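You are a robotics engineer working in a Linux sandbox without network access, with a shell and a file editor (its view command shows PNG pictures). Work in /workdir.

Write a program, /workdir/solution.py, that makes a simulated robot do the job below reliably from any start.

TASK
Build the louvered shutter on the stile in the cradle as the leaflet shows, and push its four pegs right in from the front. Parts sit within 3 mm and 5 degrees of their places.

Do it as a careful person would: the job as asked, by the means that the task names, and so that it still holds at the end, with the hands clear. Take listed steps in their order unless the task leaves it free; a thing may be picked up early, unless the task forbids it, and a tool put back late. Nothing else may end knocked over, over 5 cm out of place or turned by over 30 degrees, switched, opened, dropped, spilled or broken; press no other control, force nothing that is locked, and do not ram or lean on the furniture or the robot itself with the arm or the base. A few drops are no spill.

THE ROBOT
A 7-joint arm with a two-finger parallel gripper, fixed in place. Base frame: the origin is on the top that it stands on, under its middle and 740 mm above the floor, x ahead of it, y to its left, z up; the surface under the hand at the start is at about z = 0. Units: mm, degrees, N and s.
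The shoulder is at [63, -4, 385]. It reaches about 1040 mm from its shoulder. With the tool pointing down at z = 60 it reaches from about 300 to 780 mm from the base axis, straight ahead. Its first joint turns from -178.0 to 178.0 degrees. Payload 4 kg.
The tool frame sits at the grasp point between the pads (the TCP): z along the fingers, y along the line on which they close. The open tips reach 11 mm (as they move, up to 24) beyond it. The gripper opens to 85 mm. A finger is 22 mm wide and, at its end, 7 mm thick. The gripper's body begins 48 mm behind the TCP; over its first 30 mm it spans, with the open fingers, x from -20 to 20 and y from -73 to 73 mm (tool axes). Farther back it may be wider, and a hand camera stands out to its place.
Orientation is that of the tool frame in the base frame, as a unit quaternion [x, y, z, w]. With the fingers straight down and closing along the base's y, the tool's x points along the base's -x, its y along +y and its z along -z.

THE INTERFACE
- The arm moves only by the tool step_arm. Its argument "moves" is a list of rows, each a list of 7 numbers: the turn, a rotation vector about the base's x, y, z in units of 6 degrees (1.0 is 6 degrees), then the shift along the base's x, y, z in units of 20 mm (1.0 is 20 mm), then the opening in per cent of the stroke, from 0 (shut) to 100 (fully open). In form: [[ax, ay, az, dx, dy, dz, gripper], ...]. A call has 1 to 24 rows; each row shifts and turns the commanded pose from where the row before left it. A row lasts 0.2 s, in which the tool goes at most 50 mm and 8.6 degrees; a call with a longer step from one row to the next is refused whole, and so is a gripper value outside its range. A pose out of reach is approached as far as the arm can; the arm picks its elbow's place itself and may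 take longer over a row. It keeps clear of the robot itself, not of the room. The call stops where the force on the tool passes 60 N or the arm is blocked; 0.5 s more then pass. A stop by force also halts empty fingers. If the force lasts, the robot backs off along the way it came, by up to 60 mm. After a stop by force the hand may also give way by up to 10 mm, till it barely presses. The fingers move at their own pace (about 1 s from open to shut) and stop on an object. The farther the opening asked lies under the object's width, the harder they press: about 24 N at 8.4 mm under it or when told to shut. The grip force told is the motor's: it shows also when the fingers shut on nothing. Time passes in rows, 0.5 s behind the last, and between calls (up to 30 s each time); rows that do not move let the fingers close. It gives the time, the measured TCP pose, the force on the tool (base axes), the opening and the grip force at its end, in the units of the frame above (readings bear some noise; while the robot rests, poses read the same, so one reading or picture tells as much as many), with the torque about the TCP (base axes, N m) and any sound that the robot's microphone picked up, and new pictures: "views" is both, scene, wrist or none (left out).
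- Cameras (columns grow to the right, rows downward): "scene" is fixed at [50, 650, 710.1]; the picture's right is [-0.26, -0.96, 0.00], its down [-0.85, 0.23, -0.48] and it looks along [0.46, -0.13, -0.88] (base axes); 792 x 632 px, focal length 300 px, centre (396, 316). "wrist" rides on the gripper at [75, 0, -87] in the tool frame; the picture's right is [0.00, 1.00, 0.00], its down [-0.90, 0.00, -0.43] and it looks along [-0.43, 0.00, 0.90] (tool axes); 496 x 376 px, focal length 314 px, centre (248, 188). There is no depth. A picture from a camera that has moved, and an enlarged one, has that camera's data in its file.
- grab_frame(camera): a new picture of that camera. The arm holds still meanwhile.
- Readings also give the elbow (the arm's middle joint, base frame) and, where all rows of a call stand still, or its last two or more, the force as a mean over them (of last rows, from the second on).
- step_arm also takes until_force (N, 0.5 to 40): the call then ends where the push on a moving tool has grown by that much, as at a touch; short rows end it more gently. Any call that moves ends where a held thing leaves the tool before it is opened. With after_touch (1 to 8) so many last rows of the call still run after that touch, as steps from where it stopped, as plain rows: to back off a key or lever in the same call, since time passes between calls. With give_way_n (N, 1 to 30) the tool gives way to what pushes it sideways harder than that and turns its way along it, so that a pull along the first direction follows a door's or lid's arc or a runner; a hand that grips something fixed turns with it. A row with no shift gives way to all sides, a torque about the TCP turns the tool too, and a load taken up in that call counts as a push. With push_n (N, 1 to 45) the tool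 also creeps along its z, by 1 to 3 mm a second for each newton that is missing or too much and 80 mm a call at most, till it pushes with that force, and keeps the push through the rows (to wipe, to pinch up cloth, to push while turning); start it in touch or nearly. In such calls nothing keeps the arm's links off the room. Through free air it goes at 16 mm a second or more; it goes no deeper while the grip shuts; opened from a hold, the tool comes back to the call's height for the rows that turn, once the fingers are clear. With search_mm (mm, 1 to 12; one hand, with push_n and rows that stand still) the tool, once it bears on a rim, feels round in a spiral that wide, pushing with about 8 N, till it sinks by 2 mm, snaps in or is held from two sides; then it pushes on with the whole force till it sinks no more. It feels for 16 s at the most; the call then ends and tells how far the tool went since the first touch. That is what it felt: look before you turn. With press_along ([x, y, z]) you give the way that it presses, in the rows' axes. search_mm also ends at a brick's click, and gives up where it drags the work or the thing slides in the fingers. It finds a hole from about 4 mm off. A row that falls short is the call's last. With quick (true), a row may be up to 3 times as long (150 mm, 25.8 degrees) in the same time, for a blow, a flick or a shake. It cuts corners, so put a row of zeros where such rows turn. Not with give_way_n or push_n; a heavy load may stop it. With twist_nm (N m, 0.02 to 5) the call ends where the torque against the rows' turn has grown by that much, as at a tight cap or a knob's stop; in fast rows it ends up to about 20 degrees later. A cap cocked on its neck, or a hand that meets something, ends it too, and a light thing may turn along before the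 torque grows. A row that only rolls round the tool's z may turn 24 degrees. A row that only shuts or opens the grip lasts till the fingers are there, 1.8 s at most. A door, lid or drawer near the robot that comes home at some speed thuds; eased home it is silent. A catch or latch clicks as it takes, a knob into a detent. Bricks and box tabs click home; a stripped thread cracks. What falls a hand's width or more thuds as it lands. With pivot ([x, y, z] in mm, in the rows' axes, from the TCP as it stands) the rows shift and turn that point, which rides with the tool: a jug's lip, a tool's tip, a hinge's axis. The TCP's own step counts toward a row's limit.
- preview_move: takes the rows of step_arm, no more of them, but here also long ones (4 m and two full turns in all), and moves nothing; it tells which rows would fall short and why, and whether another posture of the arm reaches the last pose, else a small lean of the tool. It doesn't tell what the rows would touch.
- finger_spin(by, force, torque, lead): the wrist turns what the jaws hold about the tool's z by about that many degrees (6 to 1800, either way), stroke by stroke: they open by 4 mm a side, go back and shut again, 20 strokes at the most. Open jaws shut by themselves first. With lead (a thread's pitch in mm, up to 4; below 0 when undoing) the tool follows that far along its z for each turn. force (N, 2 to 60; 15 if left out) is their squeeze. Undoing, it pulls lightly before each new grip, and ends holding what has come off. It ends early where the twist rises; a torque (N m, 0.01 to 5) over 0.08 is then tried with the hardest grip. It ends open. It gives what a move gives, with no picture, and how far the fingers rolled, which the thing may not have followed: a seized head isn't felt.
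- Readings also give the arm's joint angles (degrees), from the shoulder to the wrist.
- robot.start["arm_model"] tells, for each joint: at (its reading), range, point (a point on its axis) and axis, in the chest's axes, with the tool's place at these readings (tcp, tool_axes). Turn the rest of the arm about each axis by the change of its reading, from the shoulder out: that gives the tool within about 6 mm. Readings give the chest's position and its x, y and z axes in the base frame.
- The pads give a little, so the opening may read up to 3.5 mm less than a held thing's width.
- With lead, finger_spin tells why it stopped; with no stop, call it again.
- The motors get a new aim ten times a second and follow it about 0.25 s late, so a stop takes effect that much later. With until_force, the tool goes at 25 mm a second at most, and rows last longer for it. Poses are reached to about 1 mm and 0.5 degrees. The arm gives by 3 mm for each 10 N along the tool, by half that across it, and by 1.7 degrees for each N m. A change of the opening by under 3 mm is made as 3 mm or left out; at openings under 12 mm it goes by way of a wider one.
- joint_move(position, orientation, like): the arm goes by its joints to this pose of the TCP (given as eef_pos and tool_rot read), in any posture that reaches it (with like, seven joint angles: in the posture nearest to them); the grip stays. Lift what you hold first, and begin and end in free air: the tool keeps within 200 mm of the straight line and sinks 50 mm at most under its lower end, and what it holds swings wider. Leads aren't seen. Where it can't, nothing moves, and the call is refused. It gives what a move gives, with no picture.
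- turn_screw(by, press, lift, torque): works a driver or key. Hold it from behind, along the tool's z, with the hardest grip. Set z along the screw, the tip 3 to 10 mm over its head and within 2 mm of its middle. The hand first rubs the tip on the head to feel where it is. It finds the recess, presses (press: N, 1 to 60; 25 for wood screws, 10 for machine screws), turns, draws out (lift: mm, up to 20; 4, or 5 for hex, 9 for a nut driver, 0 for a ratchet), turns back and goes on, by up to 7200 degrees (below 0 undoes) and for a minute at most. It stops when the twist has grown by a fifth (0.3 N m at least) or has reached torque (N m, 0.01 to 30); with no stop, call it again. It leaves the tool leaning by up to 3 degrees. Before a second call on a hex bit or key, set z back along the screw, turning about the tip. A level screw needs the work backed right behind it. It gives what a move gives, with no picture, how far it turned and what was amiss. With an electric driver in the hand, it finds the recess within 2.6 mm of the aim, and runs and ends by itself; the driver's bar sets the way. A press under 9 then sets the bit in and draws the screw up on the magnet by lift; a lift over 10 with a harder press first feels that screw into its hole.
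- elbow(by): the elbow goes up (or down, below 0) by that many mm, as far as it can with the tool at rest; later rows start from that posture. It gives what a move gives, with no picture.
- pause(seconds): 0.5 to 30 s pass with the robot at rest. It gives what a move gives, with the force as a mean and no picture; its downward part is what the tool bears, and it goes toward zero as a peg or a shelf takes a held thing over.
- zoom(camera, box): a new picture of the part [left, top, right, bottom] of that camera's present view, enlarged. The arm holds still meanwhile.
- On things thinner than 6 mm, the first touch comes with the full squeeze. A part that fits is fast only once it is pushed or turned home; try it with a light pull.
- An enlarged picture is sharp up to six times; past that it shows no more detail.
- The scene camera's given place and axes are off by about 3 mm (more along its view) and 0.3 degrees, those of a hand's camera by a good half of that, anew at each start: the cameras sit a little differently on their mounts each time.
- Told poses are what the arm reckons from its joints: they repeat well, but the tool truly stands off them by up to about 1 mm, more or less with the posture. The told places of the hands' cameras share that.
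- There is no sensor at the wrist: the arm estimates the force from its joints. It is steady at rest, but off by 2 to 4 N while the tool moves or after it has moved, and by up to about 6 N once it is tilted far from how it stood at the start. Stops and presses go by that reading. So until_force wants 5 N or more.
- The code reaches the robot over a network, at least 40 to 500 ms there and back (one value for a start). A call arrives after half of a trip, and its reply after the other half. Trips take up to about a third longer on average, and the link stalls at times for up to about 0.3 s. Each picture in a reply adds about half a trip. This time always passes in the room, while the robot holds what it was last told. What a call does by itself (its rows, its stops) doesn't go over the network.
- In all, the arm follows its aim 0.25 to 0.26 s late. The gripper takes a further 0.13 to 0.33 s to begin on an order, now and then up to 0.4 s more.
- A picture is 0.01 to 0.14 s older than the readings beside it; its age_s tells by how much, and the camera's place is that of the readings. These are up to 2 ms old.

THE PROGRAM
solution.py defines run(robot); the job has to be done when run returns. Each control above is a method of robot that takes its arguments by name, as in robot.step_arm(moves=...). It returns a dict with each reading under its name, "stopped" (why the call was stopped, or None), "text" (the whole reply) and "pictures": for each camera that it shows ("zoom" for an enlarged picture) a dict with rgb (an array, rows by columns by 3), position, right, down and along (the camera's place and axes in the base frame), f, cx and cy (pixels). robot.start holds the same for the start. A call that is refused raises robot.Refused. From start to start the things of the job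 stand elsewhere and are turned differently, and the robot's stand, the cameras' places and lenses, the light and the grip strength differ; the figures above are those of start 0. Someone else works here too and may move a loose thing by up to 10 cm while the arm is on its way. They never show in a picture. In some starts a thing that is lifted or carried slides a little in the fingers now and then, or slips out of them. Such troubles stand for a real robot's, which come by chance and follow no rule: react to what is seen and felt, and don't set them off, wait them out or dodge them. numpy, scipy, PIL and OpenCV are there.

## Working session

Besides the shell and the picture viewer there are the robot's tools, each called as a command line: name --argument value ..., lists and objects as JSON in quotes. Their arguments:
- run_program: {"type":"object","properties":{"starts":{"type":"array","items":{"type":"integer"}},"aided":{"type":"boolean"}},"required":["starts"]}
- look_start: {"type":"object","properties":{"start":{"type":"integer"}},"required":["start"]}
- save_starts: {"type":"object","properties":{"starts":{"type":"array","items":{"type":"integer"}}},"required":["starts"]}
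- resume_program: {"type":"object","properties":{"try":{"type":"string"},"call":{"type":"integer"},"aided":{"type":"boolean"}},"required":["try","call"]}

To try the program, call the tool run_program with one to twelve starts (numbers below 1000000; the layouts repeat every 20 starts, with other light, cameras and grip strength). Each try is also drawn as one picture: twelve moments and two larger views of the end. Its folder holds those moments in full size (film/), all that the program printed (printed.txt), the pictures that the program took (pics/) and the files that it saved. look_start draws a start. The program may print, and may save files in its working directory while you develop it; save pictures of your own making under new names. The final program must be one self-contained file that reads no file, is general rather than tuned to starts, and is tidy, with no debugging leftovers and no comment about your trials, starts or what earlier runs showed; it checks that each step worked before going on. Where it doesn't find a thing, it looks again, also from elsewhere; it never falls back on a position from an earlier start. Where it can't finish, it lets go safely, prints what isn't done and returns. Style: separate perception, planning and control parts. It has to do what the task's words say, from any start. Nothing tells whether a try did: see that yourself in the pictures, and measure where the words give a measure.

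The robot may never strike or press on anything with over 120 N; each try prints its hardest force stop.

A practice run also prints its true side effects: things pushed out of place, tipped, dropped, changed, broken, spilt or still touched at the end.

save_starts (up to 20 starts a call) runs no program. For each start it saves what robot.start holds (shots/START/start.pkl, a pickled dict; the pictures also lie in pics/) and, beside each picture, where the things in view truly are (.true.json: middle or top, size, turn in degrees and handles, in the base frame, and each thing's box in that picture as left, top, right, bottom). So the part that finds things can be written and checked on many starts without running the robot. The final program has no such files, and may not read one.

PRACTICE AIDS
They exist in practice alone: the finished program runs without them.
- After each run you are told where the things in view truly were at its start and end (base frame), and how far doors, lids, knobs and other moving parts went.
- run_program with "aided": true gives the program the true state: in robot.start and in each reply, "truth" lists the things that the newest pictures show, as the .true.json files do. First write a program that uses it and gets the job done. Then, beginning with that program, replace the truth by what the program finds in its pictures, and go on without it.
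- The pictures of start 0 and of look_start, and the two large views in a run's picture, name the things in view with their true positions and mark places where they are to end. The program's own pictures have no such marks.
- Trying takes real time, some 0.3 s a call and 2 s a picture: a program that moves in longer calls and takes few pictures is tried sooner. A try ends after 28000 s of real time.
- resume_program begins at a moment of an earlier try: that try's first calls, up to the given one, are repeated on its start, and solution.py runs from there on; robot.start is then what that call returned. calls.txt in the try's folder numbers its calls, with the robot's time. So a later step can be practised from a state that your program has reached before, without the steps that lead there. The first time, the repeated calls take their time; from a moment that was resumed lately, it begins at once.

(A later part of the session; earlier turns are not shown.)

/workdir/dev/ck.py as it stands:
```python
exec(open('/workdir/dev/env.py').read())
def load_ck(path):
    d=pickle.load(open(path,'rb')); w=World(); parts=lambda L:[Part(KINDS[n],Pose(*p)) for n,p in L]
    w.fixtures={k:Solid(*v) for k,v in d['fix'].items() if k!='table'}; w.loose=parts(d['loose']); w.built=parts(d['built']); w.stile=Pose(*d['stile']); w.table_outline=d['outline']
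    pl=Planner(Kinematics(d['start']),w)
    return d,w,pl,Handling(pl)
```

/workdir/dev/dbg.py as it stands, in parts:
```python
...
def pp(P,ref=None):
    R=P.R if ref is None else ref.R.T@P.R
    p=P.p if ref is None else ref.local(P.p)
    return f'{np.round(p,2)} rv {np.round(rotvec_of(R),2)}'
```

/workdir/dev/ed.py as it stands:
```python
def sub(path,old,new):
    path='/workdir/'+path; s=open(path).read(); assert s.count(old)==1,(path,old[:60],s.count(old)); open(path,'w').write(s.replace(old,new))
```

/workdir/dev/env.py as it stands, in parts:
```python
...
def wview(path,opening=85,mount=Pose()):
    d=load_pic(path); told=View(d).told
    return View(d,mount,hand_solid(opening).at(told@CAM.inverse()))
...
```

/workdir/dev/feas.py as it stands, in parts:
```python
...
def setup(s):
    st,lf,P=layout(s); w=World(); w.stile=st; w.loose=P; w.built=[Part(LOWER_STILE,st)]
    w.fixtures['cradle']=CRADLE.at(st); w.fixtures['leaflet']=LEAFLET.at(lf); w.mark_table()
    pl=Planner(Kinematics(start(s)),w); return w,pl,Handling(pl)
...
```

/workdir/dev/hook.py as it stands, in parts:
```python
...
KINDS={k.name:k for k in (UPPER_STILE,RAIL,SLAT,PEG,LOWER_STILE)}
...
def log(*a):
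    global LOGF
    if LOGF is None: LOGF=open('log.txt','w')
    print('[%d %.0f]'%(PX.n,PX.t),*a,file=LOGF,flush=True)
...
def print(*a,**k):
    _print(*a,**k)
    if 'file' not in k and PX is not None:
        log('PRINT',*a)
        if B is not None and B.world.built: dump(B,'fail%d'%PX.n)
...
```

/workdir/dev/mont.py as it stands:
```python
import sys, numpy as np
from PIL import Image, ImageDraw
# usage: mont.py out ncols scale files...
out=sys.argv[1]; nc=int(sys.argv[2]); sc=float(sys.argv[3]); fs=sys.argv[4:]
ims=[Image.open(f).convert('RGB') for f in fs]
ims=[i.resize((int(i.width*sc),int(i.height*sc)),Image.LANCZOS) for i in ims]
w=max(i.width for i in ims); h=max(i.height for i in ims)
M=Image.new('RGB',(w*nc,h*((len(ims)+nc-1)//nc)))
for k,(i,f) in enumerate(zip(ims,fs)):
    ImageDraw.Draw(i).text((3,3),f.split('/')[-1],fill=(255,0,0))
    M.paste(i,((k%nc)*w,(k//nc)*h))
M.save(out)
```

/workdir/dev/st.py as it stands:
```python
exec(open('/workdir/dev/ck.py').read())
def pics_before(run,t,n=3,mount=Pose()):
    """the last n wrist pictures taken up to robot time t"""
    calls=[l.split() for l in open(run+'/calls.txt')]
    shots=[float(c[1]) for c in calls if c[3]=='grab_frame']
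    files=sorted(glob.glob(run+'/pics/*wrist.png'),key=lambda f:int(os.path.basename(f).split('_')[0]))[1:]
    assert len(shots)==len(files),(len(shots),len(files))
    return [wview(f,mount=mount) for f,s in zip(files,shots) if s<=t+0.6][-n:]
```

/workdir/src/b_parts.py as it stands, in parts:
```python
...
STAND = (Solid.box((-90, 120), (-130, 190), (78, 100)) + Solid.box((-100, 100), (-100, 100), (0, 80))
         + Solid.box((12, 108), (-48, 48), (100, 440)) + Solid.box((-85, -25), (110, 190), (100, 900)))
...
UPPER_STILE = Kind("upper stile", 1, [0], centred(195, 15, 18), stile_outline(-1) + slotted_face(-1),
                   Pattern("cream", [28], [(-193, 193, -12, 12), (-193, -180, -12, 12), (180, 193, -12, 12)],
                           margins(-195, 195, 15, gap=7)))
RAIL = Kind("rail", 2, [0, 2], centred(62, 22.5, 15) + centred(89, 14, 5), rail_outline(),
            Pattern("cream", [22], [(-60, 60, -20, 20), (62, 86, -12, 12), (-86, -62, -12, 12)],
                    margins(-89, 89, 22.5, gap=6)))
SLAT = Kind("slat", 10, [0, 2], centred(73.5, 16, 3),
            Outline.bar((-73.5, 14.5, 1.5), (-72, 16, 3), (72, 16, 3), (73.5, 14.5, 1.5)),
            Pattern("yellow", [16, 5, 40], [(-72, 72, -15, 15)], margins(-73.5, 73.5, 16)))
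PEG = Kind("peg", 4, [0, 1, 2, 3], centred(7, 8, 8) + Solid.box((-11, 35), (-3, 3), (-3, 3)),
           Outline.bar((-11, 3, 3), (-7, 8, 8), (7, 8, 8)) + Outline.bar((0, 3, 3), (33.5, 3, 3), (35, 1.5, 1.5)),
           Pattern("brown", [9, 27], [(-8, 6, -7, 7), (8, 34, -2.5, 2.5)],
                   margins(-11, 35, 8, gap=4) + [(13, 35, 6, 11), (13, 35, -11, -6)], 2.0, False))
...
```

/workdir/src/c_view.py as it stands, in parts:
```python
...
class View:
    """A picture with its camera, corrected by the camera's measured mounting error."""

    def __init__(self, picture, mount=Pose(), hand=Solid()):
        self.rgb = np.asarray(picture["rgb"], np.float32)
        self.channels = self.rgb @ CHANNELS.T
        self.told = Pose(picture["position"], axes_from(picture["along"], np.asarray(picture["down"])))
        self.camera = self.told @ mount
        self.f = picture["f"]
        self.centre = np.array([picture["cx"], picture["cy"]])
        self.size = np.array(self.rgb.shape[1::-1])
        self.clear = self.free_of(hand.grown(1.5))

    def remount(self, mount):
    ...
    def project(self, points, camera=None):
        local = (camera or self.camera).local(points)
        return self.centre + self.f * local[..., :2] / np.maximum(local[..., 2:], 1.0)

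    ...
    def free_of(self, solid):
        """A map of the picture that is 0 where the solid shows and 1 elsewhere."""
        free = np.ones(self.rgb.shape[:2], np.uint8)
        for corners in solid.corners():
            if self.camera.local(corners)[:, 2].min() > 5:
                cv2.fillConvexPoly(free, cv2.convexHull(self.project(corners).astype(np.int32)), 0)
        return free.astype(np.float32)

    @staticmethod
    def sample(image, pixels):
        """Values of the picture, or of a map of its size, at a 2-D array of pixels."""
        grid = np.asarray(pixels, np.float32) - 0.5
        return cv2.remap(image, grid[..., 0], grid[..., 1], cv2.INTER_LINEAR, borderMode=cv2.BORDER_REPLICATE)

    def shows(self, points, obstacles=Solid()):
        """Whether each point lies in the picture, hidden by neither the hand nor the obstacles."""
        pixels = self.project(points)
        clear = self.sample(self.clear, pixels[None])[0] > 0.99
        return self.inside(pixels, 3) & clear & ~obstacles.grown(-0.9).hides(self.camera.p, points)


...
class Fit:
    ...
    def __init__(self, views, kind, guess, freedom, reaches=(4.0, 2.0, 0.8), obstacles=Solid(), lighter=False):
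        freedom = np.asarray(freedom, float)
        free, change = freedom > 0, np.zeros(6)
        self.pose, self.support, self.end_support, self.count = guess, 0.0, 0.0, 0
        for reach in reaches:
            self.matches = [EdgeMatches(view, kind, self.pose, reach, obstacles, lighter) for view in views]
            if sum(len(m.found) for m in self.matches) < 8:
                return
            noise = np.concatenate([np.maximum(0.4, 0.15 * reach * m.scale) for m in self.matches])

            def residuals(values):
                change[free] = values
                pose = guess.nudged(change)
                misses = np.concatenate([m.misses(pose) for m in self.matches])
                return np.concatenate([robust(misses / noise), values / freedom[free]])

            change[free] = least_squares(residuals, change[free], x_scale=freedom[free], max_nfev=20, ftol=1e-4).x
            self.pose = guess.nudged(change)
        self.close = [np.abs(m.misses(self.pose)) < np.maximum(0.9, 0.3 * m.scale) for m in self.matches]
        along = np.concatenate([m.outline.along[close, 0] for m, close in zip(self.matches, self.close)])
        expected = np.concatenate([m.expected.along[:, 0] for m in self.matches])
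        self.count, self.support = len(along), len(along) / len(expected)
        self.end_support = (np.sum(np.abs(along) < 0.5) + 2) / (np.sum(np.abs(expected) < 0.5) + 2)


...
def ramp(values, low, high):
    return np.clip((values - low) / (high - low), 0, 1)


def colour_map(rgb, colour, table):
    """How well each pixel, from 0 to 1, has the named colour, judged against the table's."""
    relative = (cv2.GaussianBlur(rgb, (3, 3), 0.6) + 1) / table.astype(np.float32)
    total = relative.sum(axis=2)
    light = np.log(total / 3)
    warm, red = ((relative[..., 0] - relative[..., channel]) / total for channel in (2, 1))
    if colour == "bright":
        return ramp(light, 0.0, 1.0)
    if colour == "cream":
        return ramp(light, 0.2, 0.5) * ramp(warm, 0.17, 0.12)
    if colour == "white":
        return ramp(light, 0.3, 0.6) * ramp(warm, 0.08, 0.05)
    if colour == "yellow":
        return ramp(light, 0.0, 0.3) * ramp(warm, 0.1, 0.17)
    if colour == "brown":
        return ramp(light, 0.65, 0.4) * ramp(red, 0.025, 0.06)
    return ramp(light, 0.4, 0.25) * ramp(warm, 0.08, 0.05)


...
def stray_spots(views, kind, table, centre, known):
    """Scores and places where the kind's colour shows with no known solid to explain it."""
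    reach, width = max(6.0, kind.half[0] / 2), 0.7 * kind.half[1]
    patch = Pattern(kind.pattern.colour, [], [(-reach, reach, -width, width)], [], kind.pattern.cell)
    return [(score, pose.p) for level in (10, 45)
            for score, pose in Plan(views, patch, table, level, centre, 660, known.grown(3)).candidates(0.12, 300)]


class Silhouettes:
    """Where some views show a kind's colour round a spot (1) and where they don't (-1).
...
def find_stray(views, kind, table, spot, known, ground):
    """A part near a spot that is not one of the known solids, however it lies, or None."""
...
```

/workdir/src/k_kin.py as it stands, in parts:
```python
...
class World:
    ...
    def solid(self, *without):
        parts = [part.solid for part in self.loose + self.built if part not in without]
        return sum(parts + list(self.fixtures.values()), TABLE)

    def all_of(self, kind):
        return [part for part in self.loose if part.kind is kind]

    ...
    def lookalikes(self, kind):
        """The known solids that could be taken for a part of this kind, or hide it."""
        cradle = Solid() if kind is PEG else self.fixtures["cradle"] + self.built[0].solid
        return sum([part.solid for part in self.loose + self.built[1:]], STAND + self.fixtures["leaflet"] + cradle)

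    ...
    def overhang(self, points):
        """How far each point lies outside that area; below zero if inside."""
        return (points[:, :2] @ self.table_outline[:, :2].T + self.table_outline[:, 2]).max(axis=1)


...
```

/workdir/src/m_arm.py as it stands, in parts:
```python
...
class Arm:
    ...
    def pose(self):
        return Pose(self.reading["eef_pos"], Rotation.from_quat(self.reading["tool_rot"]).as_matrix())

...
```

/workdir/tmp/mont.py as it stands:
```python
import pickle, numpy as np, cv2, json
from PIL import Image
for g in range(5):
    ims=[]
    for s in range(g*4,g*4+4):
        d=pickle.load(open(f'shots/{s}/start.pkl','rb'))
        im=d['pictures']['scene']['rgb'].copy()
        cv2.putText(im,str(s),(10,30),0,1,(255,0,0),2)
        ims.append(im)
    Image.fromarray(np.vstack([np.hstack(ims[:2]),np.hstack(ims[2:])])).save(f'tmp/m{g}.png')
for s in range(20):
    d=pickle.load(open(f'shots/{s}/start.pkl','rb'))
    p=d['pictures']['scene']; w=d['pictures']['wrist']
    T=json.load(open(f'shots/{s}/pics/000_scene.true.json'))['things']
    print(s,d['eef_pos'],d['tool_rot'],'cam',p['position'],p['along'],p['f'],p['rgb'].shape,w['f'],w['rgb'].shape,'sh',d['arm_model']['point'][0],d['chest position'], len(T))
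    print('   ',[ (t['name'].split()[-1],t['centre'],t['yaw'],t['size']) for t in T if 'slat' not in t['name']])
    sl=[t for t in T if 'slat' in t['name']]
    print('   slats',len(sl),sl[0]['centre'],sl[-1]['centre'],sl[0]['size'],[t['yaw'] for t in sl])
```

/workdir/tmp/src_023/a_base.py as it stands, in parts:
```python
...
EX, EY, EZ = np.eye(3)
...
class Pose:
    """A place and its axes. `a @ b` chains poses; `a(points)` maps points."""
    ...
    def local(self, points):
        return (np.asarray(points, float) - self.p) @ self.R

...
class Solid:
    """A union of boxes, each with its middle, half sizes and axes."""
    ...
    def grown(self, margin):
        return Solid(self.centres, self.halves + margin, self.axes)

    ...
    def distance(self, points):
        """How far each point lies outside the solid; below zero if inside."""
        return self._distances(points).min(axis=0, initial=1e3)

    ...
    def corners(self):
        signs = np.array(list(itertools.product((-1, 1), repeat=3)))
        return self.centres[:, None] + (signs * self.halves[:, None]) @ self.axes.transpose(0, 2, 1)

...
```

```bash
cd /workdir/runs; ls 026_start4/f8[78]* 026_start7/f5[14]* 026_start7/f60*; ls 026_start7/film | tail -4; cd /workdir; python3 dev/mont.py tmp/m.png 3 1 runs/026_start4/f883_held_upper.jpg runs/026_start7/f513_lying_upper.jpg runs/026_start7/f575_lying_upper.jpg; python3 -c "
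from PIL import Image; print(Image.open('/workdir/tmp/m.png').size)
for f in ['runs/026_start4/f883_held_upper.jpg','runs/026_start7/f513_lying_upper.jpg']: print(Image.open('/workdir/'+f).size)"; cat dev/dbg.py | head -60
```

```text
026_start4/f877_lying_upper.jpg
026_start4/f883_held_upper.jpg
026_start7/f513_lying_upper.jpg
026_start7/f544_lying_upper.jpg
026_start7/f606_lying_upper.jpg
08_1352s.png
09_1674s.png
10_2065s.png
11_2503s.png
(4464, 376)
(496, 376)
(1488, 376)
import pickle, os, time
from PIL import Image
np.set_printoptions(precision=2, suppress=True, linewidth=170)
def fit_image(fit, scale=1):
    ims=[]
    for m,c in zip(fit.matches, getattr(fit,'close',[None]*19)):
        im=cv2.resize(m.view.rgb.astype(np.uint8),None,fx=scale,fy=scale,interpolation=cv2.INTER_CUBIC)
        if len(m.found):
            px=m.view.project(fit.pose(m.outline.points))
            for i,(p,f) in enumerate(zip(px,m.found)):
                ok=c is None or c[i]
                cv2.circle(im,tuple(np.round((f*scale-0.5)*16).astype(int)),16,(0,255,0) if ok else (255,0,0),-1,cv2.LINE_AA,4)
                if not ok: cv2.circle(im,tuple(np.round((p*scale-0.5)*16).astype(int)),12,(0,0,255),-1,cv2.LINE_AA,4)
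        ims.append(im)
    return np.hstack(ims)
def draw_fit(fit, name, scale=1): Image.fromarray(fit_image(fit,scale)).save(name+'.png')
def show(v,name): Image.fromarray(v.rgb.astype(np.uint8)).save(name+'.png')
def pp(P,ref=None):
    R=P.R if ref is None else ref.R.T@P.R
    p=P.p if ref is None else ref.local(P.p)
    return f'{np.round(p,2)} rv {np.round(rotvec_of(R),2)}'
```

```bash
cd /workdir; python3 -c "
from PIL import Image
a=Image.open('runs/026_start4/f883_held_upper.jpg'); b=Image.open('runs/026_start7/f513_lying_upper.jpg'); c=Image.open('runs/026_start4/f877_lying_upper.jpg')
m=Image.new('RGB',(1984,752)); m.paste(c,(0,0)); m.paste(a,(1488,0)); m.paste(b,(0,376)); m.save('tmp/m.png')"
```

```text
(no output)
```

View /workdir/tmp/m.png

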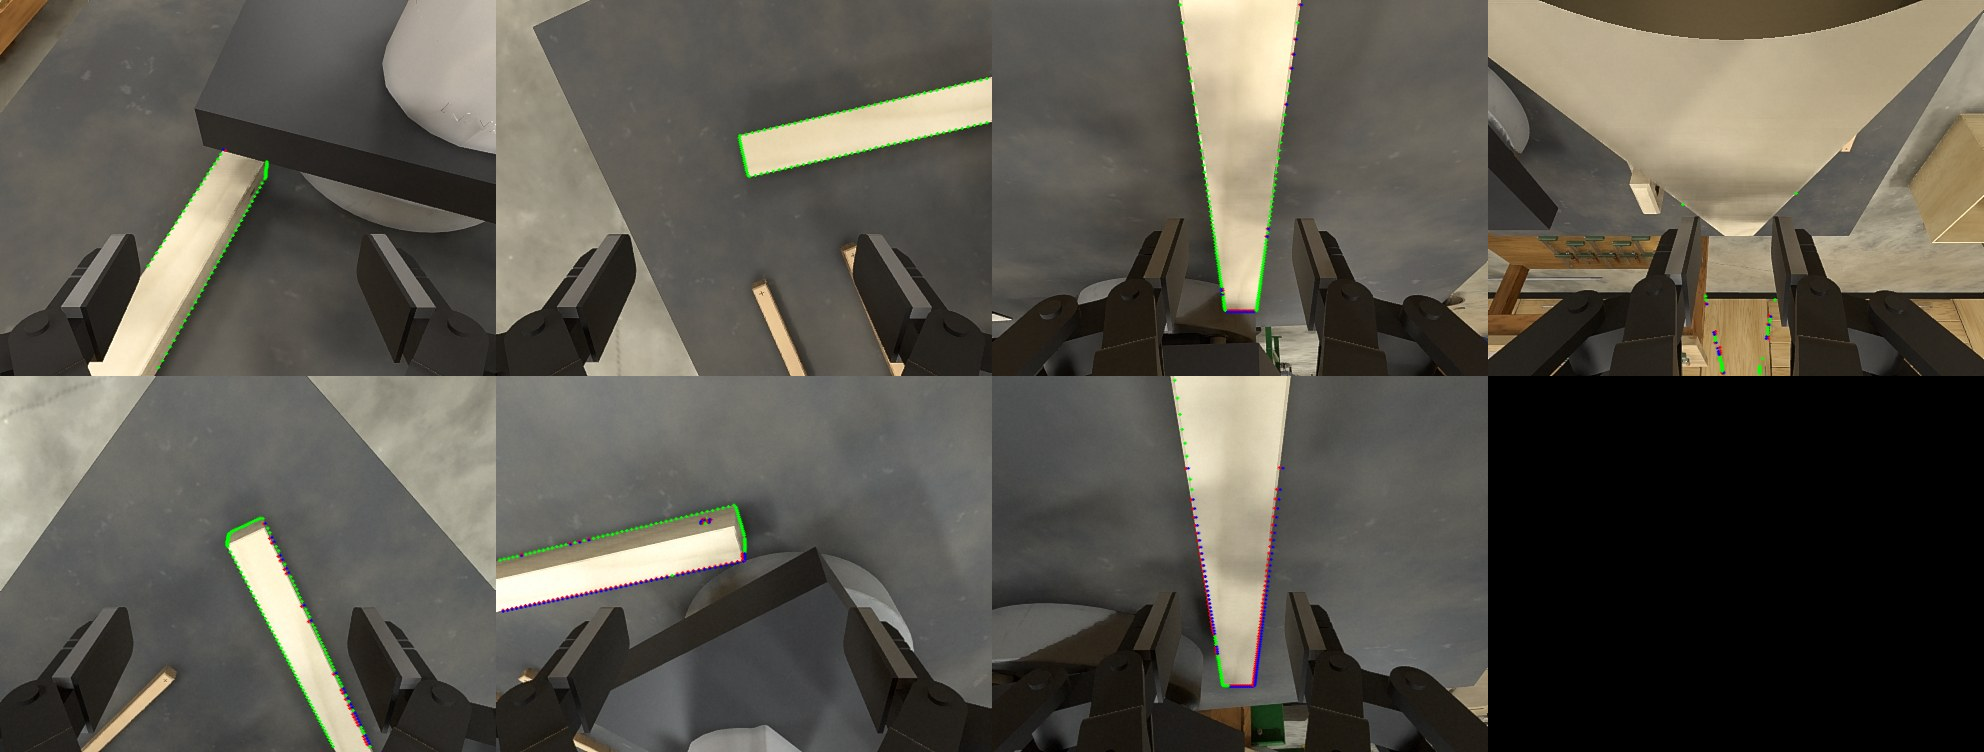

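```bash
cd /workdir; cat dev/feas.py | head -40; cat > tmp/t1.py <<'E'
__name__='x'; exec(open('/workdir/dev/feas.py').read())
for s in range(20):
    w,pl,h=setup(s)
    out=[]
    for p in w.loose:
        pts=p.pose(p.kind.skin)
        d=min(STAND.distance(pts+dz*EZ).min() for dz in range(0,200,10))
        if d<25: out.append((p.kind.name,p.pose.p.round(),round(d)))
    print(s,out)
d,w,pl,h=load_ck('runs/026_start4/ck_upperstile.pkl') if 'load_ck' in globals() else (0,0,0,0)
E
OMP_NUM_THREADS=1 python3 tmp/t1.py; cat > tmp/t2.py <<'E'
exec(open('/workdir/dev/ck.py').read())
for c in ('rail1','upperstile'):
    d,w,pl,h=load_ck('runs/026_start4/ck_%s.pkl'%c); p=w.all_of(UPPER_STILE)[0]; print(p.pose.p,p.pose.x,p.pose([[195,0,0],[-195,0,0]]))
E
python3 tmp/t2.py; sed -n 381,392p runs/026_start4/log.txt; sed -n 868,886p runs/026_start4/calls.txt | cut -c1-150
```

```text
exec(open('/workdir/dev/env.py').read())
def setup(s):
    st,lf,P=layout(s); w=World(); w.stile=st; w.loose=P; w.built=[Part(LOWER_STILE,st)]
    w.fixtures['cradle']=CRADLE.at(st); w.fixtures['leaflet']=LEAFLET.at(lf); w.mark_table()
    pl=Planner(Kinematics(start(s)),w); return w,pl,Handling(pl)
def gd(g): return 'p%s z%s'%(np.round(g.pose.p).astype(int),np.round(g.pose.z,1))
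def do(w,h,kind,grips,seats,lead,label):
    t0=time.time()
    G=h.usable(grips,seats,lead) if lead is not None else grips
    if not G: print('  ',label,'NO USABLE GRIP'); return
    P=h.picks(w.all_of(kind),G) if kind is not SLAT else []
    msg=''
    if not P or P[0].cost>4:
        try:
            first,rest=h.transfer(w.all_of(kind),G)
        except Setback as e: print('  ',label,'FAIL',e); return
        msg='via %s c%.1f rest %s'%(gd(first.grip),first.cost,pp(rest,w.stile))
        first.part.pose=rest; P=h.picks([first.part],G)
    p=P[0]; w.loose.remove(p.part)
    cs=[h.seat_cost(p.grip.pose,p.grip.opening,x,lead if lead is not None else EZ*30) for x in seats]
    w.built.append(Part(kind,seats[int(np.argmin(cs))]))
    if kind is not SLAT or p.cost>2.5 or first.cost>2.5 or min(cs)>2.5: print('  ',label,gd(p.grip),'c%.1f'%p.cost,'seat',np.round(cs,1),msg,'t%.1f'%(time.time()-t0))
if __name__=='__main__':
  for s in map(int,sys.argv[1:]):
    w,pl,h=setup(s); st=w.stile; print(s,pp(st))
    for m in (0,1): do(w,h,RAIL,RAIL_GRIPS,rail_seats(st,m),EZ*45,'rail%d'%m)
    for i in range(10): do(w,h,SLAT,[h.slat_grip(i)],[slat_seat(st,i)],None,'slat%d'%i)
    do(w,h,UPPER_STILE,STILE_GRIPS,stile_seats(st),EZ*45,'stile')
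    for up in (0,1):
        for m in (0,1): do(w,h,PEG,PEG_GRIPS,[peg_seat(stile_seats(st)[0] if up else st,m,up).shifted(-st.y*10)],-st.y*35,'peg%d%d'%(up,m))
0 []
1 [('upper stile', array([  10., -273.,   18.]), -2)]
2 []
3 []
4 [('upper stile', array([ 296., -148.,   18.]), -11)]
5 [('upper stile', array([  -3., -244.,   18.]), 22)]
6 []
7 [('upper stile', array([ 141., -212.,   18.]), -3)]
8 []
9 []
10 []
11 [('upper stile', array([ 278., -195.,   18.]), 16)]
12 []
13 []
14 [('upper stile', array([ 151., -294.,   18.]), 18)]
15 []
16 [('upper stile', array([ 305., -141.,   18.]), -9)]
17 [('upper stile', array([  14., -237.,   18.]), -11)]
18 []
19 [('upper stile', array([  47., -284.,   18.]), 15)]
[ 286.14 -145.9    18.  ] [-0.98  0.18  0.  ] [[  94.35 -110.69   18.  ]
 [ 477.93 -181.12   18.  ]]
[ 285.87 -145.88   18.  ] [ 0.98 -0.18  0.  ] [[ 477.62 -181.33   18.  ]
 [  94.12 -110.44   18.  ]]
[868 1886] ===== upper stile
[877 1909] fit lying upper stile [ 0.57 -0.44  0.  ] rv [ 0.    0.   -0.07] sup 0.85 end 0.46 n 284
[878 1911] feel 0.3 err [-0.2 -0.7  0.1] F [ 0.6 -0.3 -0.2] T [0.07, 0.05, 0.09]
[879 1913] opening 0 -> 30.1 grip 34.8
[883 1921] fit held upper stile [-0.92  0.08  0.26] rv [-0.01  3.72  0.81] sup 0.34 end 1.00 n 35
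[883 1921] PRINT upper stile: the upper stile has shifted in the fingers
[888 1931] STOP the held thing left the tool; the commanded pose is now the measured one F [0.7, -0.2, -0.2]
[888 1931] PRINT upper stile: the upper stile slipped out of the fingers
[909 1985] fit lying upper stile [-0.08 -0.01 -0.  ] rv [-0.04  0.    0.  ] sup 0.98 end 0.92 n 1828
[909 1985] stray upper stile [317. 586.  23.] 3 ('[312.66 589.47  21.36] rv [115.37  45.12  25.16]', array([0.73, 0.68, 0.  ]), array([ 0.58, -0.62, -0.53]))
[909 1985] survey [('upper stile', [313.0, 589.0, 21.0])] missing []
[909 1985] turnplan upper stile 3 None
868 1887.4 s step_arm
869 1895.8 s joint_move
870 1897.2 s step_arm
871 1897.2 s grab_frame
872 1899.5 s joint_move
873 1899.6 s grab_frame
874 1907.1 s joint_move
875 1908.7 s step_arm
876 1908.8 s grab_frame
877 1911.1 s step_arm
878 1912.9 s step_arm
879 1914.0 s step_arm
880 1917.0 s step_arm
881 1920.6 s joint_move
882 1920.7 s grab_frame
883 1921.9 s step_arm
884 1925.0 s joint_move
885 1926.6 s joint_move
886 1929.0 s joint_move
```

```bash
cd /workdir/runs/026_start12; cut -c1-210 log.txt | grep -v "jm \|REFUSED" | grep -v "feel\|opening" | head -32; ls film; cd ../026_start16; awk '/===== peg 3/{f=1} f' log.txt | cut -c1-200 | grep -v "jm \|REFUSED\|feel\|opening" | head -50
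```

```text
[0 0] ===== finding the parts
[19 46] ===== rail 1
[23 71] fit lying rail [-0.2  -0.81  0.  ] rv [ 0.    0.   -0.16] sup 0.85 end 0.69 n 140
[31 85] fit held rail [1.25 0.02 0.18] rv [-0.29 -0.01 -0.  ] sup 1.00 end 1.00 n 107
[38 95] fit lying rail [-1.19  0.67  0.  ] rv [ 0.    0.   -0.03] sup 0.93 end 0.90 n 172
[42 103] INJECT rail at [ -8.  -4. 108.]
[45 109] PRINT rail 1: the rail slipped out of the fingers (injected)
[67 157] fit lying rail [-0.02 -0.01  0.42] rv [-0.1   0.14  0.01] sup 0.98 end 0.96 n 727
[67 157] stray rail [150. 364.  15.] 3 ('[149.86 363.77  15.  ] rv [ 0.    0.   60.76]', array([0.49, 0.87, 0.  ]), array([0., 0., 1.]))
[67 157] survey [('rail', [150.0, 364.0, 15.0])] missing []
[70 164] fit lying rail [0.21 0.3  0.  ] rv [ 0.    0.   -0.06] sup 0.99 end 1.00 n 136
[74 172] INJECT rail at [-64.  69. 113.]
[77 180] PRINT rail 1: the rail slipped out of the fingers (injected)
[101 227] survey [] missing ['rail']
[101 227] turnplan rail 0 None
[101 227] dragplan rail (array([439., 782.,  55.]), array([ 0.59,  0.39, -0.71]), array([-106., -106.,   -0.]))
[106 250] STOP stopped in row 5: the force on the tool changed by as much as was asked; the commanded pose now lies on the row's line, as far along as the tool got F [0.0, -1.1, 1.6]
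[119 291] fit lying rail [-0.03  0.05 -0.01] rv [ 0.66 -0.09 -0.  ] sup 0.91 end 0.87 n 628
[119 291] stray rail [340. 681.  15.] 3 ('[342.47 682.52  15.  ] rv [  0.     0.   -11.05]', array([ 0.98, -0.19,  0.  ]), array([0., 0., 1.]))
[122 302] fit lying rail [ 0.74  0.67 -0.  ] rv [0.   0.   0.05] sup 0.89 end 0.85 n 151
[130 316] fit held rail [ 0.36 -0.04  0.13] rv [-0.1  -0.08 -0.1 ] sup 0.92 end 0.97 n 122
[132 320] STOP stopped in row 10: the force on the tool changed by as much as was asked; the commanded pose now lies on the row's line, as far along as the tool got F [0.0, 0.3, -1.7]
[133 322] STOP stopped in row 3: the force on the tool changed by as much as was asked; the commanded pose now lies on the row's line, as far along as the tool got F [-0.3, 0.5, -2.8]
[138 336] fit lying rail [-0.51  3.27  0.  ] rv [0.   0.   2.78] sup 0.28 end 0.15 n 54
[138 336] PRINT rail 1: the rail is not where it was
[162 386] survey [] missing ['rail']
[162 386] PRINT rail 1: no rail is to be seen
[185 441] survey [] missing ['rail']
[185 441] PRINT rail 1: no rail is to be seen
[208 498] survey [] missing ['rail']
[208 498] PRINT rail 1: no rail is to be seen
[231 555] survey [] missing ['rail']
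00_0s.png
01_28s.png
02_70s.png
03_89s.png
04_114s.png
05_157s.png
06_199s.png
07_258s.png
08_325s.png
09_382s.png
10_485s.png
11_571s.png
[815 1707] ===== peg 3
[818 1713] fit lying peg [ 3.29  0.23 -0.  ] rv [ 0.    0.   -1.16] sup 0.06 end 0.09 n 5
[818 1713] PRINT peg 3: the peg is not where it was
[836 1753] stray peg [397. 476.   8.] 3 None
[846 1784] stray peg [338. 417.  10.] 3 None
[859 1819] stray peg [-130.  173.   45.] 2 None
[877 1872] fit lying peg [ 0.69 -0.29  0.01] rv [-0.23  0.09  2.19] sup 0.50 end 0.53 n 15
[877 1872] stray peg [397. 476.   8.] 3 ('[338.27 378.6   16.35] rv [ 16.45  10.23 -73.7 ]', array([ 0.27, -0.92, -0.29]), array([-0.03, -0.31,  0.95]))
[877 1872] survey [('peg', [338.0, 379.0, 16.0])] missing []
[877 1872] turnplan peg 0 None
[877 1872] dragplan peg None
[877 1872] PRINT peg 3: no way to take the peg
[894 1911] stray peg [397. 476.   8.] 3 None
[904 1943] stray peg [338. 419.  10.] 3 None
[926 2000] stray peg [-130.  177.   45.] 3 None
[937 2024] travel [236. 230. 448.] err [ 1.  -0.3  1.1] q [ 59  -4   1 103   5  80 -80]
[944 2046] stray peg [397. 476.   8.] 3 None
[958 2068] stray peg [-104.  251.   45.] 3 None
[977 2112] stray peg [-130.  177.   45.] 3 None
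[977 2112] survey [] missing ['peg']
[982 2124] fit lying peg [ 0.33 -0.45  0.  ] rv [0.   0.   0.09] sup 0.97 end 0.94 n 91
[987 2136] INJECT peg at [343.  -6.  47.]
[990 2139] PRINT peg 3: the peg slipped out of the fingers (injected)
[1008 2181] fit lying peg [ 0.03 -0.02  0.13] rv [ 0.14 -1.12 -0.13] sup 0.85 end 0.90 n 217
[1008 2181] stray peg [326. 600.   8.] 3 ('[326.17 600.34   8.  ] rv [  -0.     -0.   -178.52]', array([-1.  , -0.03,  0.  ]), array([0., 0., 1.]))
[1016 2203] stray peg [397. 476.   8.] 3 None
[1026 2226] stray peg [338. 415.  10.] 3 None
[1047 2275] stray peg [-130.  179.   45.] 3 None
[1066 2328] fit lying peg [ 0.04 -0.01  0.35] rv [0.05 0.08 0.45] sup 0.36 end 0.44 n 32
[1066 2328] stray peg [397. 476.   8.] 3 ('[338.06 386.15  23.06] rv [ 16.67  16.01 -75.85]', array([ 0.22, -0.91, -0.36]), array([ 0.03, -0.36,  0.93]))
[1066 2328] survey [('peg', [326.0, 600.0, 8.0]), ('peg', [338.0, 386.0, 23.0])] missing []
[1066 2328] turnplan peg 0 None
[1066 2328] dragplan peg None
[1066 2328] PRINT peg 3: no way to take the peg
[1085 2368] stray peg [397. 476.   8.] 3 None
[1097 2402] stray peg [338. 415.  10.] 3 None
[1120 2466] stray peg [-148.  157.   10.] 3 None
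[1138 2512] stray peg [397. 476.   8.] 3 None
[1152 2536] stray peg [-104.  271.   45.] 3 None
[1174 2594] stray peg [-148.  157.   10.] 3 None
[1174 2594] survey [('peg', [326.0, 600.0, 8.0])] missing ['peg']
[1180 2609] fit lying peg [ 0.05 -0.37 -0.  ] rv [ 0.    0.   -0.22] sup 0.94 end 0.91 n 83
[1185 2619] INJECT peg at [-172. -145.  167.]
[1186 2622] SOUND heard: thud
[1187 2623] SOUND heard: thud
[1188 2624] PRINT peg 3: the peg slipped out of the fingers (injected)
[1205 2660] fit lying peg [ 0.07 -0.12  0.01] rv [-0.07  0.24  1.  ] sup 0.48 end 0.53 n 33
[1205 2660] stray peg [397. 476.   8.] 3 ('[337.99 389.79  21.34] rv [ 18.83  16.81 -74.32]', array([ 0.25, -0.89, -0.39]), array([ 0.03, -0.4 ,  0.92]))
[1215 2691] stray peg [340. 417.  10.] 3 None
[1232 2737] fit lying peg [0.1 0.4 0.4] rv [-0.35  0.13  0.61] sup 0.44 end 0.47 n 16
```

```bash
cd /workdir; python3 - <<'E'
import pickle,numpy as np,glob
from PIL import Image
rows=[]
for f in ['runs/026_start16/stray836.pkl','runs/026_start7/stray829.pkl']:
    d=pickle.load(open(f,'rb')); rows.append(np.hstack([v[0] for v in d['views']]))
a=np.vstack(rows)
b=np.vstack([np.array(Image.open('runs/026_start16/f818_lying_peg.jpg')),np.array(Image.open('runs/026_start12/f138_lying_rail.jpg'))])
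Image.fromarray(np.hstack([a,b])).save('tmp/m.png')
E
grep -n "INJECT\|=====" runs/026_start16/log.txt | tail -12
```

```text
182:[406 897] ===== slat 6
193:[427 938] INJECT slat at [-377. -148.   94.]
227:[526 1164] ===== slat 7
244:[557 1222] ===== slat 8
261:[588 1280] ===== slat 9
278:[619 1337] ===== slat 10
295:[652 1400] ===== upper stile
308:[679 1460] ===== peg 1
351:[781 1658] ===== peg 2
369:[815 1707] ===== peg 3
400:[987 2136] INJECT peg at [343.  -6.  47.]
434:[1185 2619] INJECT peg at [-172. -145.  167.]
```

View /workdir/tmp/m.png

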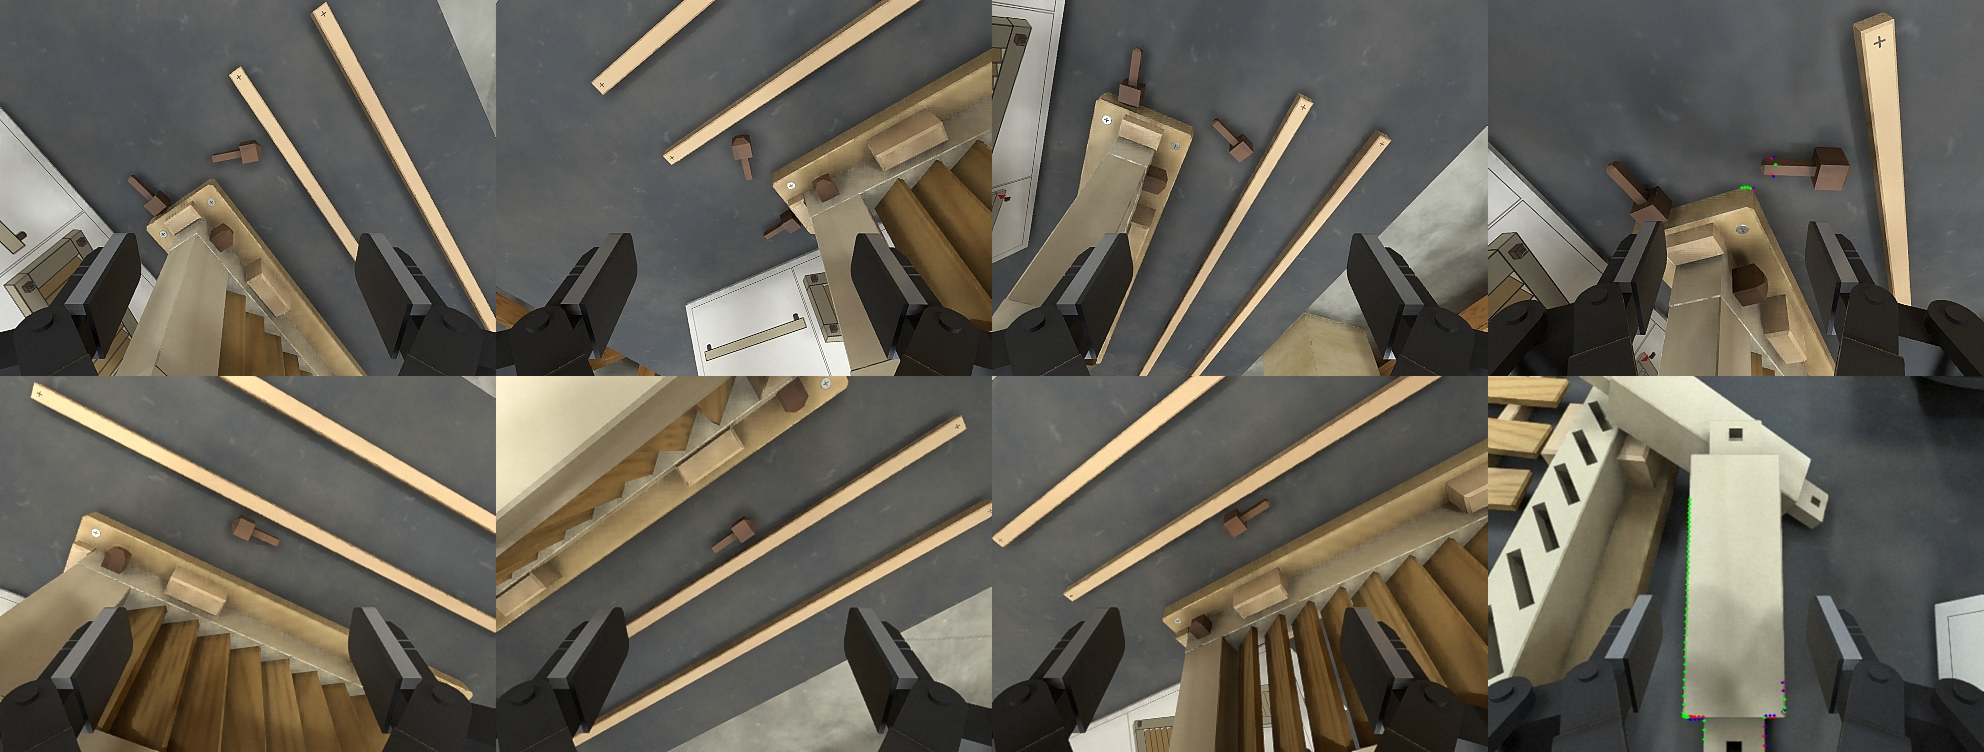

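```bash
cd /workdir; cat dev/env.py; ls runs/*/stray*.pkl | wc -l; ls -d runs/* | tr '\n' ' '; cat > tmp/t3.py <<'E'
exec(open('/workdir/dev/st.py').read())
import glob
for run in sorted(glob.glob('runs/02[0-6]_start*')):
    if not os.path.exists(run+'/ck_rail1.pkl'): continue
    d,w,pl,h=load_ck(run+'/ck_rail1.pkl')
    files=sorted(glob.glob(run+'/pics/*wrist.png'),key=lambda f:int(os.path.basename(f).split('_')[0]))[1:9]
    V=[wview(f,mount=Pose(*d['mount'])) for f in files]
    def stats(pts):
        out=[]
        for v in V:
            ok=v.shows(pts,w.solid().grown(-0.5)+STAND)
            if ok.any():
                rel=(cv2.GaussianBlur(v.rgb,(3,3),0.6)+1)/d['table'].astype(np.float32)
                c=v.sample(rel,v.project(pts[ok])[None])[0]; t=c.sum(1)
                out.append(np.c_[np.log(t/3),(c[:,0]-c[:,2])/t,(c[:,0]-c[:,1])/t])
        o=np.vstack(out); r=o[:,2]-0.5*o[:,1]
        return 'l%.2f w%.3f r%.3f d[%.3f %.3f %.3f]'%(*np.median(o,0),*np.percentile(r,[5,50,95]))
    pegs=np.vstack([p.pose([[x,y,8] for x in(-3,0,3) for y in(-3,0,3)]) for p in w.all_of(PEG)])
    slats=np.vstack([p.pose([[x,y,3] for x in(-50,0,50) for y in(-8,0,8)]) for p in w.all_of(SLAT)])
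    cr=w.stile([[x,y,-18] for x in range(-200,201,20) for y in (-30,30)])
    print(run[5:],'peg',stats(pegs),'| slat',stats(slats),'| cradle',stats(cr))
E
OMP_NUM_THREADS=1 python3 tmp/t3.py
```

```text
import glob,sys,time
for f in sorted(glob.glob('/workdir/src/*.py'))+['/workdir/dev/dbg.py']: exec(compile(open(f).read(),f,'exec'))
import json
def truth(s):
    out={}
    for f in sorted(glob.glob(f'/workdir/shots/{s}/pics/*.true.json')):
        T=json.load(open(f))
        for t in (T if isinstance(T,list) else T['things']): out[(t['name'],tuple(t['centre']))]=t
    return list(out.values())
def start(s): return pickle.load(open(f'/workdir/shots/{s}/start.pkl','rb'))
def load_pic(path):
    d=json.load(open(path[:-4]+'.json')); d={k:(np.array(v) if isinstance(v,list) else v) for k,v in d.items()}
    d['rgb']=np.array(Image.open(path).convert('RGB')); return d
CAM=Pose([75,0,-87],np.column_stack([EY,[-cos(25.5),0,-sin(25.5)],[-sin(25.5),0,cos(25.5)]]))
def wview(path,opening=85,mount=Pose()):
    d=load_pic(path); told=View(d).told
    return View(d,mount,hand_solid(opening).at(told@CAM.inverse()))
def survey(s):
    d=sorted(glob.glob(f'/workdir/runs/01[345]_start{s}'))[-1]
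    mp,mR,sp,sR,T=pickle.load(open(d+'/log.pkl','rb')); m=Pose(mp,mR)
    return [wview(f,mount=m) for f in sorted(glob.glob(d+'/pics/*wrist.png'))[1:]],Pose(sp,sR),T+[t for t in truth(s) if 'slat' in t['name']]
KINDS={k.name:k for k in (UPPER_STILE,RAIL,SLAT,PEG,LOWER_STILE)}
def layout(s):
    d=pickle.load(open('/workdir/tmp/layouts.pkl','rb'))[s]
    return Pose(*d['st']),Pose(*d['lf']),[Part(KINDS[n],Pose(p,R)) for n,p,R in d['parts']]
119
runs/002_start1 runs/003_start8 runs/004_start0 runs/005_start8 runs/006_start16 runs/007_start16 runs/008_start7 runs/009_start0 runs/010_start7 runs/011_start1 runs/011_start12 runs/011_start17 runs/011_start19 runs/011_start3 runs/011_start9 runs/012_start0 runs/012_start1 runs/012_start10 runs/012_start7 runs/013_start7 runs/013_start8 runs/014_start0 runs/014_start1 runs/014_start10 runs/014_start2 runs/014_start3 runs/014_start4 runs/014_start5 runs/014_start6 runs/014_start9 runs/015_start11 runs/015_start12 runs/015_start13 runs/015_start14 runs/015_start15 runs/015_start16 runs/015_start17 runs/015_start18 runs/015_start19 runs/016_start0 runs/016_start1 runs/017_start0 runs/017_start1 runs/017_start2 runs/017_start3 runs/018_start0 runs/019_start0 runs/020_start0 runs/021_start0 runs/022_start2 runs/023_start2 runs/024_start0 runs/024_start1 runs/024_start2 runs/024_start3 runs/025_start0 runs/026_start12 runs/026_start16 runs/026_start4 runs/026_start7 024_start0 peg l0.27 w0.145 r0.092 d[0.017 0.019 0.022] | slat l0.72 w0.187 r0.073 d[-0.025 -0.020 -0.014] | cradle l0.57 w0.138 r0.052 d[-0.019 -0.016 -0.003]
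024_start1 peg l0.18 w0.143 r0.094 d[0.019 0.023 0.026] | slat l0.71 w0.193 r0.079 d[-0.021 -0.017 -0.010] | cradle l0.55 w0.140 r0.057 d[-0.017 -0.013 0.000]
024_start2 peg l0.22 w0.147 r0.095 d[0.018 0.021 0.024] | slat l0.66 w0.189 r0.078 d[-0.023 -0.017 -0.011] | cradle l0.51 w0.135 r0.054 d[-0.017 -0.013 -0.001]
024_start3 peg l0.14 w0.154 r0.099 d[0.020 0.021 0.024] | slat l0.68 w0.199 r0.081 d[-0.021 -0.018 -0.013] | cradle l0.50 w0.145 r0.058 d[-0.017 -0.014 -0.003]
026_start12 peg l0.18 w0.147 r0.098 d[0.020 0.024 0.029] | slat l0.70 w0.191 r0.082 d[-0.018 -0.015 -0.010] | cradle l0.53 w0.137 r0.057 d[-0.014 -0.011 0.002]
026_start16 peg l0.16 w0.139 r0.090 d[0.018 0.021 0.023] | slat l0.70 w0.190 r0.077 d[-0.021 -0.018 -0.013] | cradle l0.56 w0.135 r0.053 d[-0.018 -0.014 -0.002]
026_start4 peg l0.16 w0.151 r0.096 d[0.020 0.021 0.024] | slat l0.70 w0.188 r0.077 d[-0.026 -0.019 -0.012] | cradle l0.53 w0.139 r0.055 d[-0.018 -0.015 -0.002]
026_start7 peg l0.18 w0.153 r0.094 d[0.015 0.018 0.021] | slat l0.68 w0.191 r0.074 d[-0.026 -0.023 -0.016] | cradle l0.48 w0.140 r0.052 d[-0.022 -0.018 -0.005]
```

```bash
cd /workdir; cat dev/ed.py; python3 - <<'E'
exec(open('dev/ed.py').read())
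sub('src/c_view.py','return ramp(light, 0.65, 0.4) * ramp(red, 0.025, 0.06)','return ramp(light, 0.65, 0.4) * ramp(red, 0.025, 0.06) * ramp(red - 0.47 * warm, 0.0, 0.01)')
E
cat > dev/sd.py <<'E'
exec(open('/workdir/dev/st.py').read())
def load_stray(f):
    d=pickle.load(open(f,'rb')); V=[]
    for rgb,cam,fl,c,clear in d['views']:
        cam=Pose(*cam); v=View(dict(rgb=rgb,position=cam.p,along=cam.z,down=cam.y,f=fl,cx=c[0],cy=c[1])); v.clear=clear.astype(np.float32); V.append(v)
    return V,KINDS[d['kind']],d['table'],d['spot'],Solid(*d['known']),Solid(*d['ground'])
def draw_solid(im,v,solid,col=(255,0,0)):
    for cs in solid.corners():
        px=v.project(cs)
        for i in range(8):
            for b in (1,2,4):
                if not i&b: cv2.line(im,tuple(np.round((px[i]-0.5)*16).astype(int)),tuple(np.round((px[i|b]-0.5)*16).astype(int)),col,1,cv2.LINE_AA,4)
    return im
E
cat > tmp/t4.py <<'E'
exec(open('/workdir/dev/sd.py').read())
rows=[]
for f in ['runs/026_start16/stray836.pkl','runs/026_start7/stray829.pkl']:
    V,kind,table,spot,known,ground=load_stray(f)
    S=Silhouettes(V,kind,table,known,spot); t=time.time(); p=find_stray(V,kind,table,spot,known,ground); print(p and pp(p.pose),time.time()-t)
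    ims=[np.repeat(((m+1)*127).astype(np.uint8)[...,None],3,2).copy() for m in S.maps]
    if p: ims=[draw_solid(im,v,p.solid) for im,v in zip(ims,V)]
    rows.append(np.hstack(ims))
Image.fromarray(np.vstack(rows)).save('tmp/m.png')
E
OMP_NUM_THREADS=1 python3 tmp/t4.py
```

```text
def sub(path,old,new):
    path='/workdir/'+path; s=open(path).read(); assert s.count(old)==1,(path,old[:60],s.count(old)); open(path,'w').write(s.replace(old,new))
[397.48 476.41   8.  ] rv [  0.    0.  156.1] 1.020561933517456
[254.03 297.31   8.  ] rv [  0.    0.  -88.3] 0.9638717174530029
```

View /workdir/tmp/m.png

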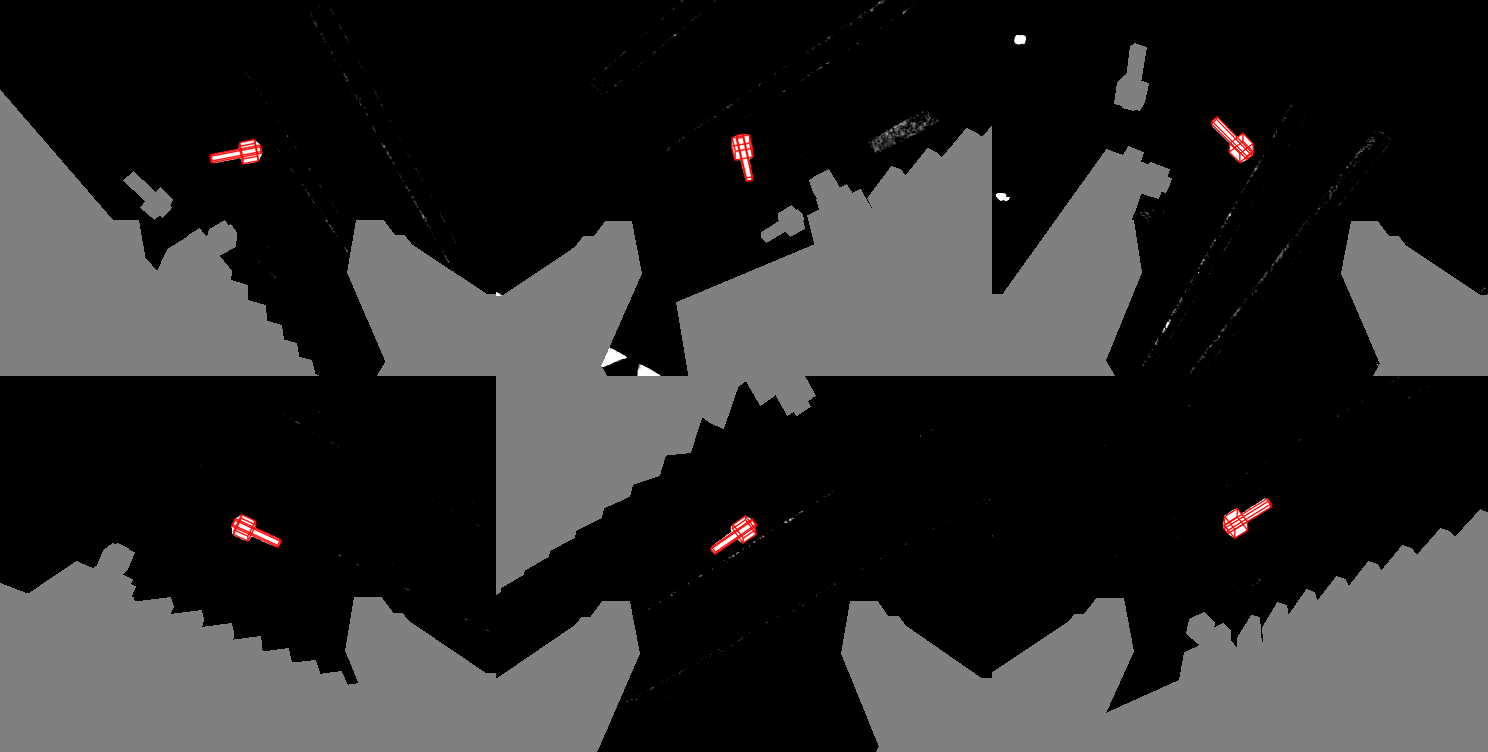

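```bash
cd /workdir; python3 - <<'E'
exec(open('dev/ed.py').read())
sub('src/c_view.py','''        for corners in solid.corners():
            if self.camera.local(corners)[:, 2].min() > 5:
                cv2.fillConvexPoly(free, cv2.convexHull(self.project(corners).astype(np.int32)), 0)
''','''        for corners in solid.corners():
            depths = self.camera.local(corners)[:, 2:] - self.NEAREST
            ahead = depths[:, 0] > 0
            shares = depths[ahead, None] / (depths[ahead, None] - depths[~ahead])
            cuts = corners[ahead, None] + shares * (corners[~ahead] - corners[ahead, None])
            if ahead.any():
                pixels = self.project(np.vstack([corners[ahead], *cuts]))
                cv2.fillConvexPoly(free, cv2.convexHull(pixels.astype(np.int32)), 0)
''')
sub('src/c_view.py','''mounting error."""

    def __init__(self, picture''','''mounting error."""

    NEAREST = 10.0

    def __init__(self, picture''')
sub('src/c_view.py','np.maximum(0.9, 0.3 * m.scale) for m in self.matches]','np.maximum(0.9, 0.43 * reaches[-1] * m.scale)\n                      for m in self.matches]')
E
cat > tmp/t5.py <<'E'
exec(open('/workdir/dev/sd.py').read())
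run='runs/026_start12'
d,w,pl,h=load_ck(run+'/ck_fail77.pkl')
V=pics_before(run,227,9,Pose(*d['mount']))
known=w.lookalikes(RAIL)
sp=stray_spots(V,RAIL,d['table'],w.stile(-30*EY),known)
sp=[(round(s,2),p.round(),w.stile.local(p).round(),round(w.overhang(p[None])[0]),round(known.distance(p[None])[0])) for s,p in sp if w.overhang(p[None])[0]<70]
for s in sp[:12]: print(s)
print([ (p.kind.name,p.pose.p.round()) for p in w.loose if p.kind is RAIL])
ims=[draw_solid(v.rgb.astype(np.uint8).copy(),v,w.fixtures['leaflet']) for v in V[:8]]
Image.fromarray(np.vstack([np.hstack(ims[:4]),np.hstack(ims[4:])])).save('tmp/m.png')
E
OMP_NUM_THREADS=1 python3 tmp/t5.py
```

```text
[('rail', array([446., 788.,  15.]))]
```

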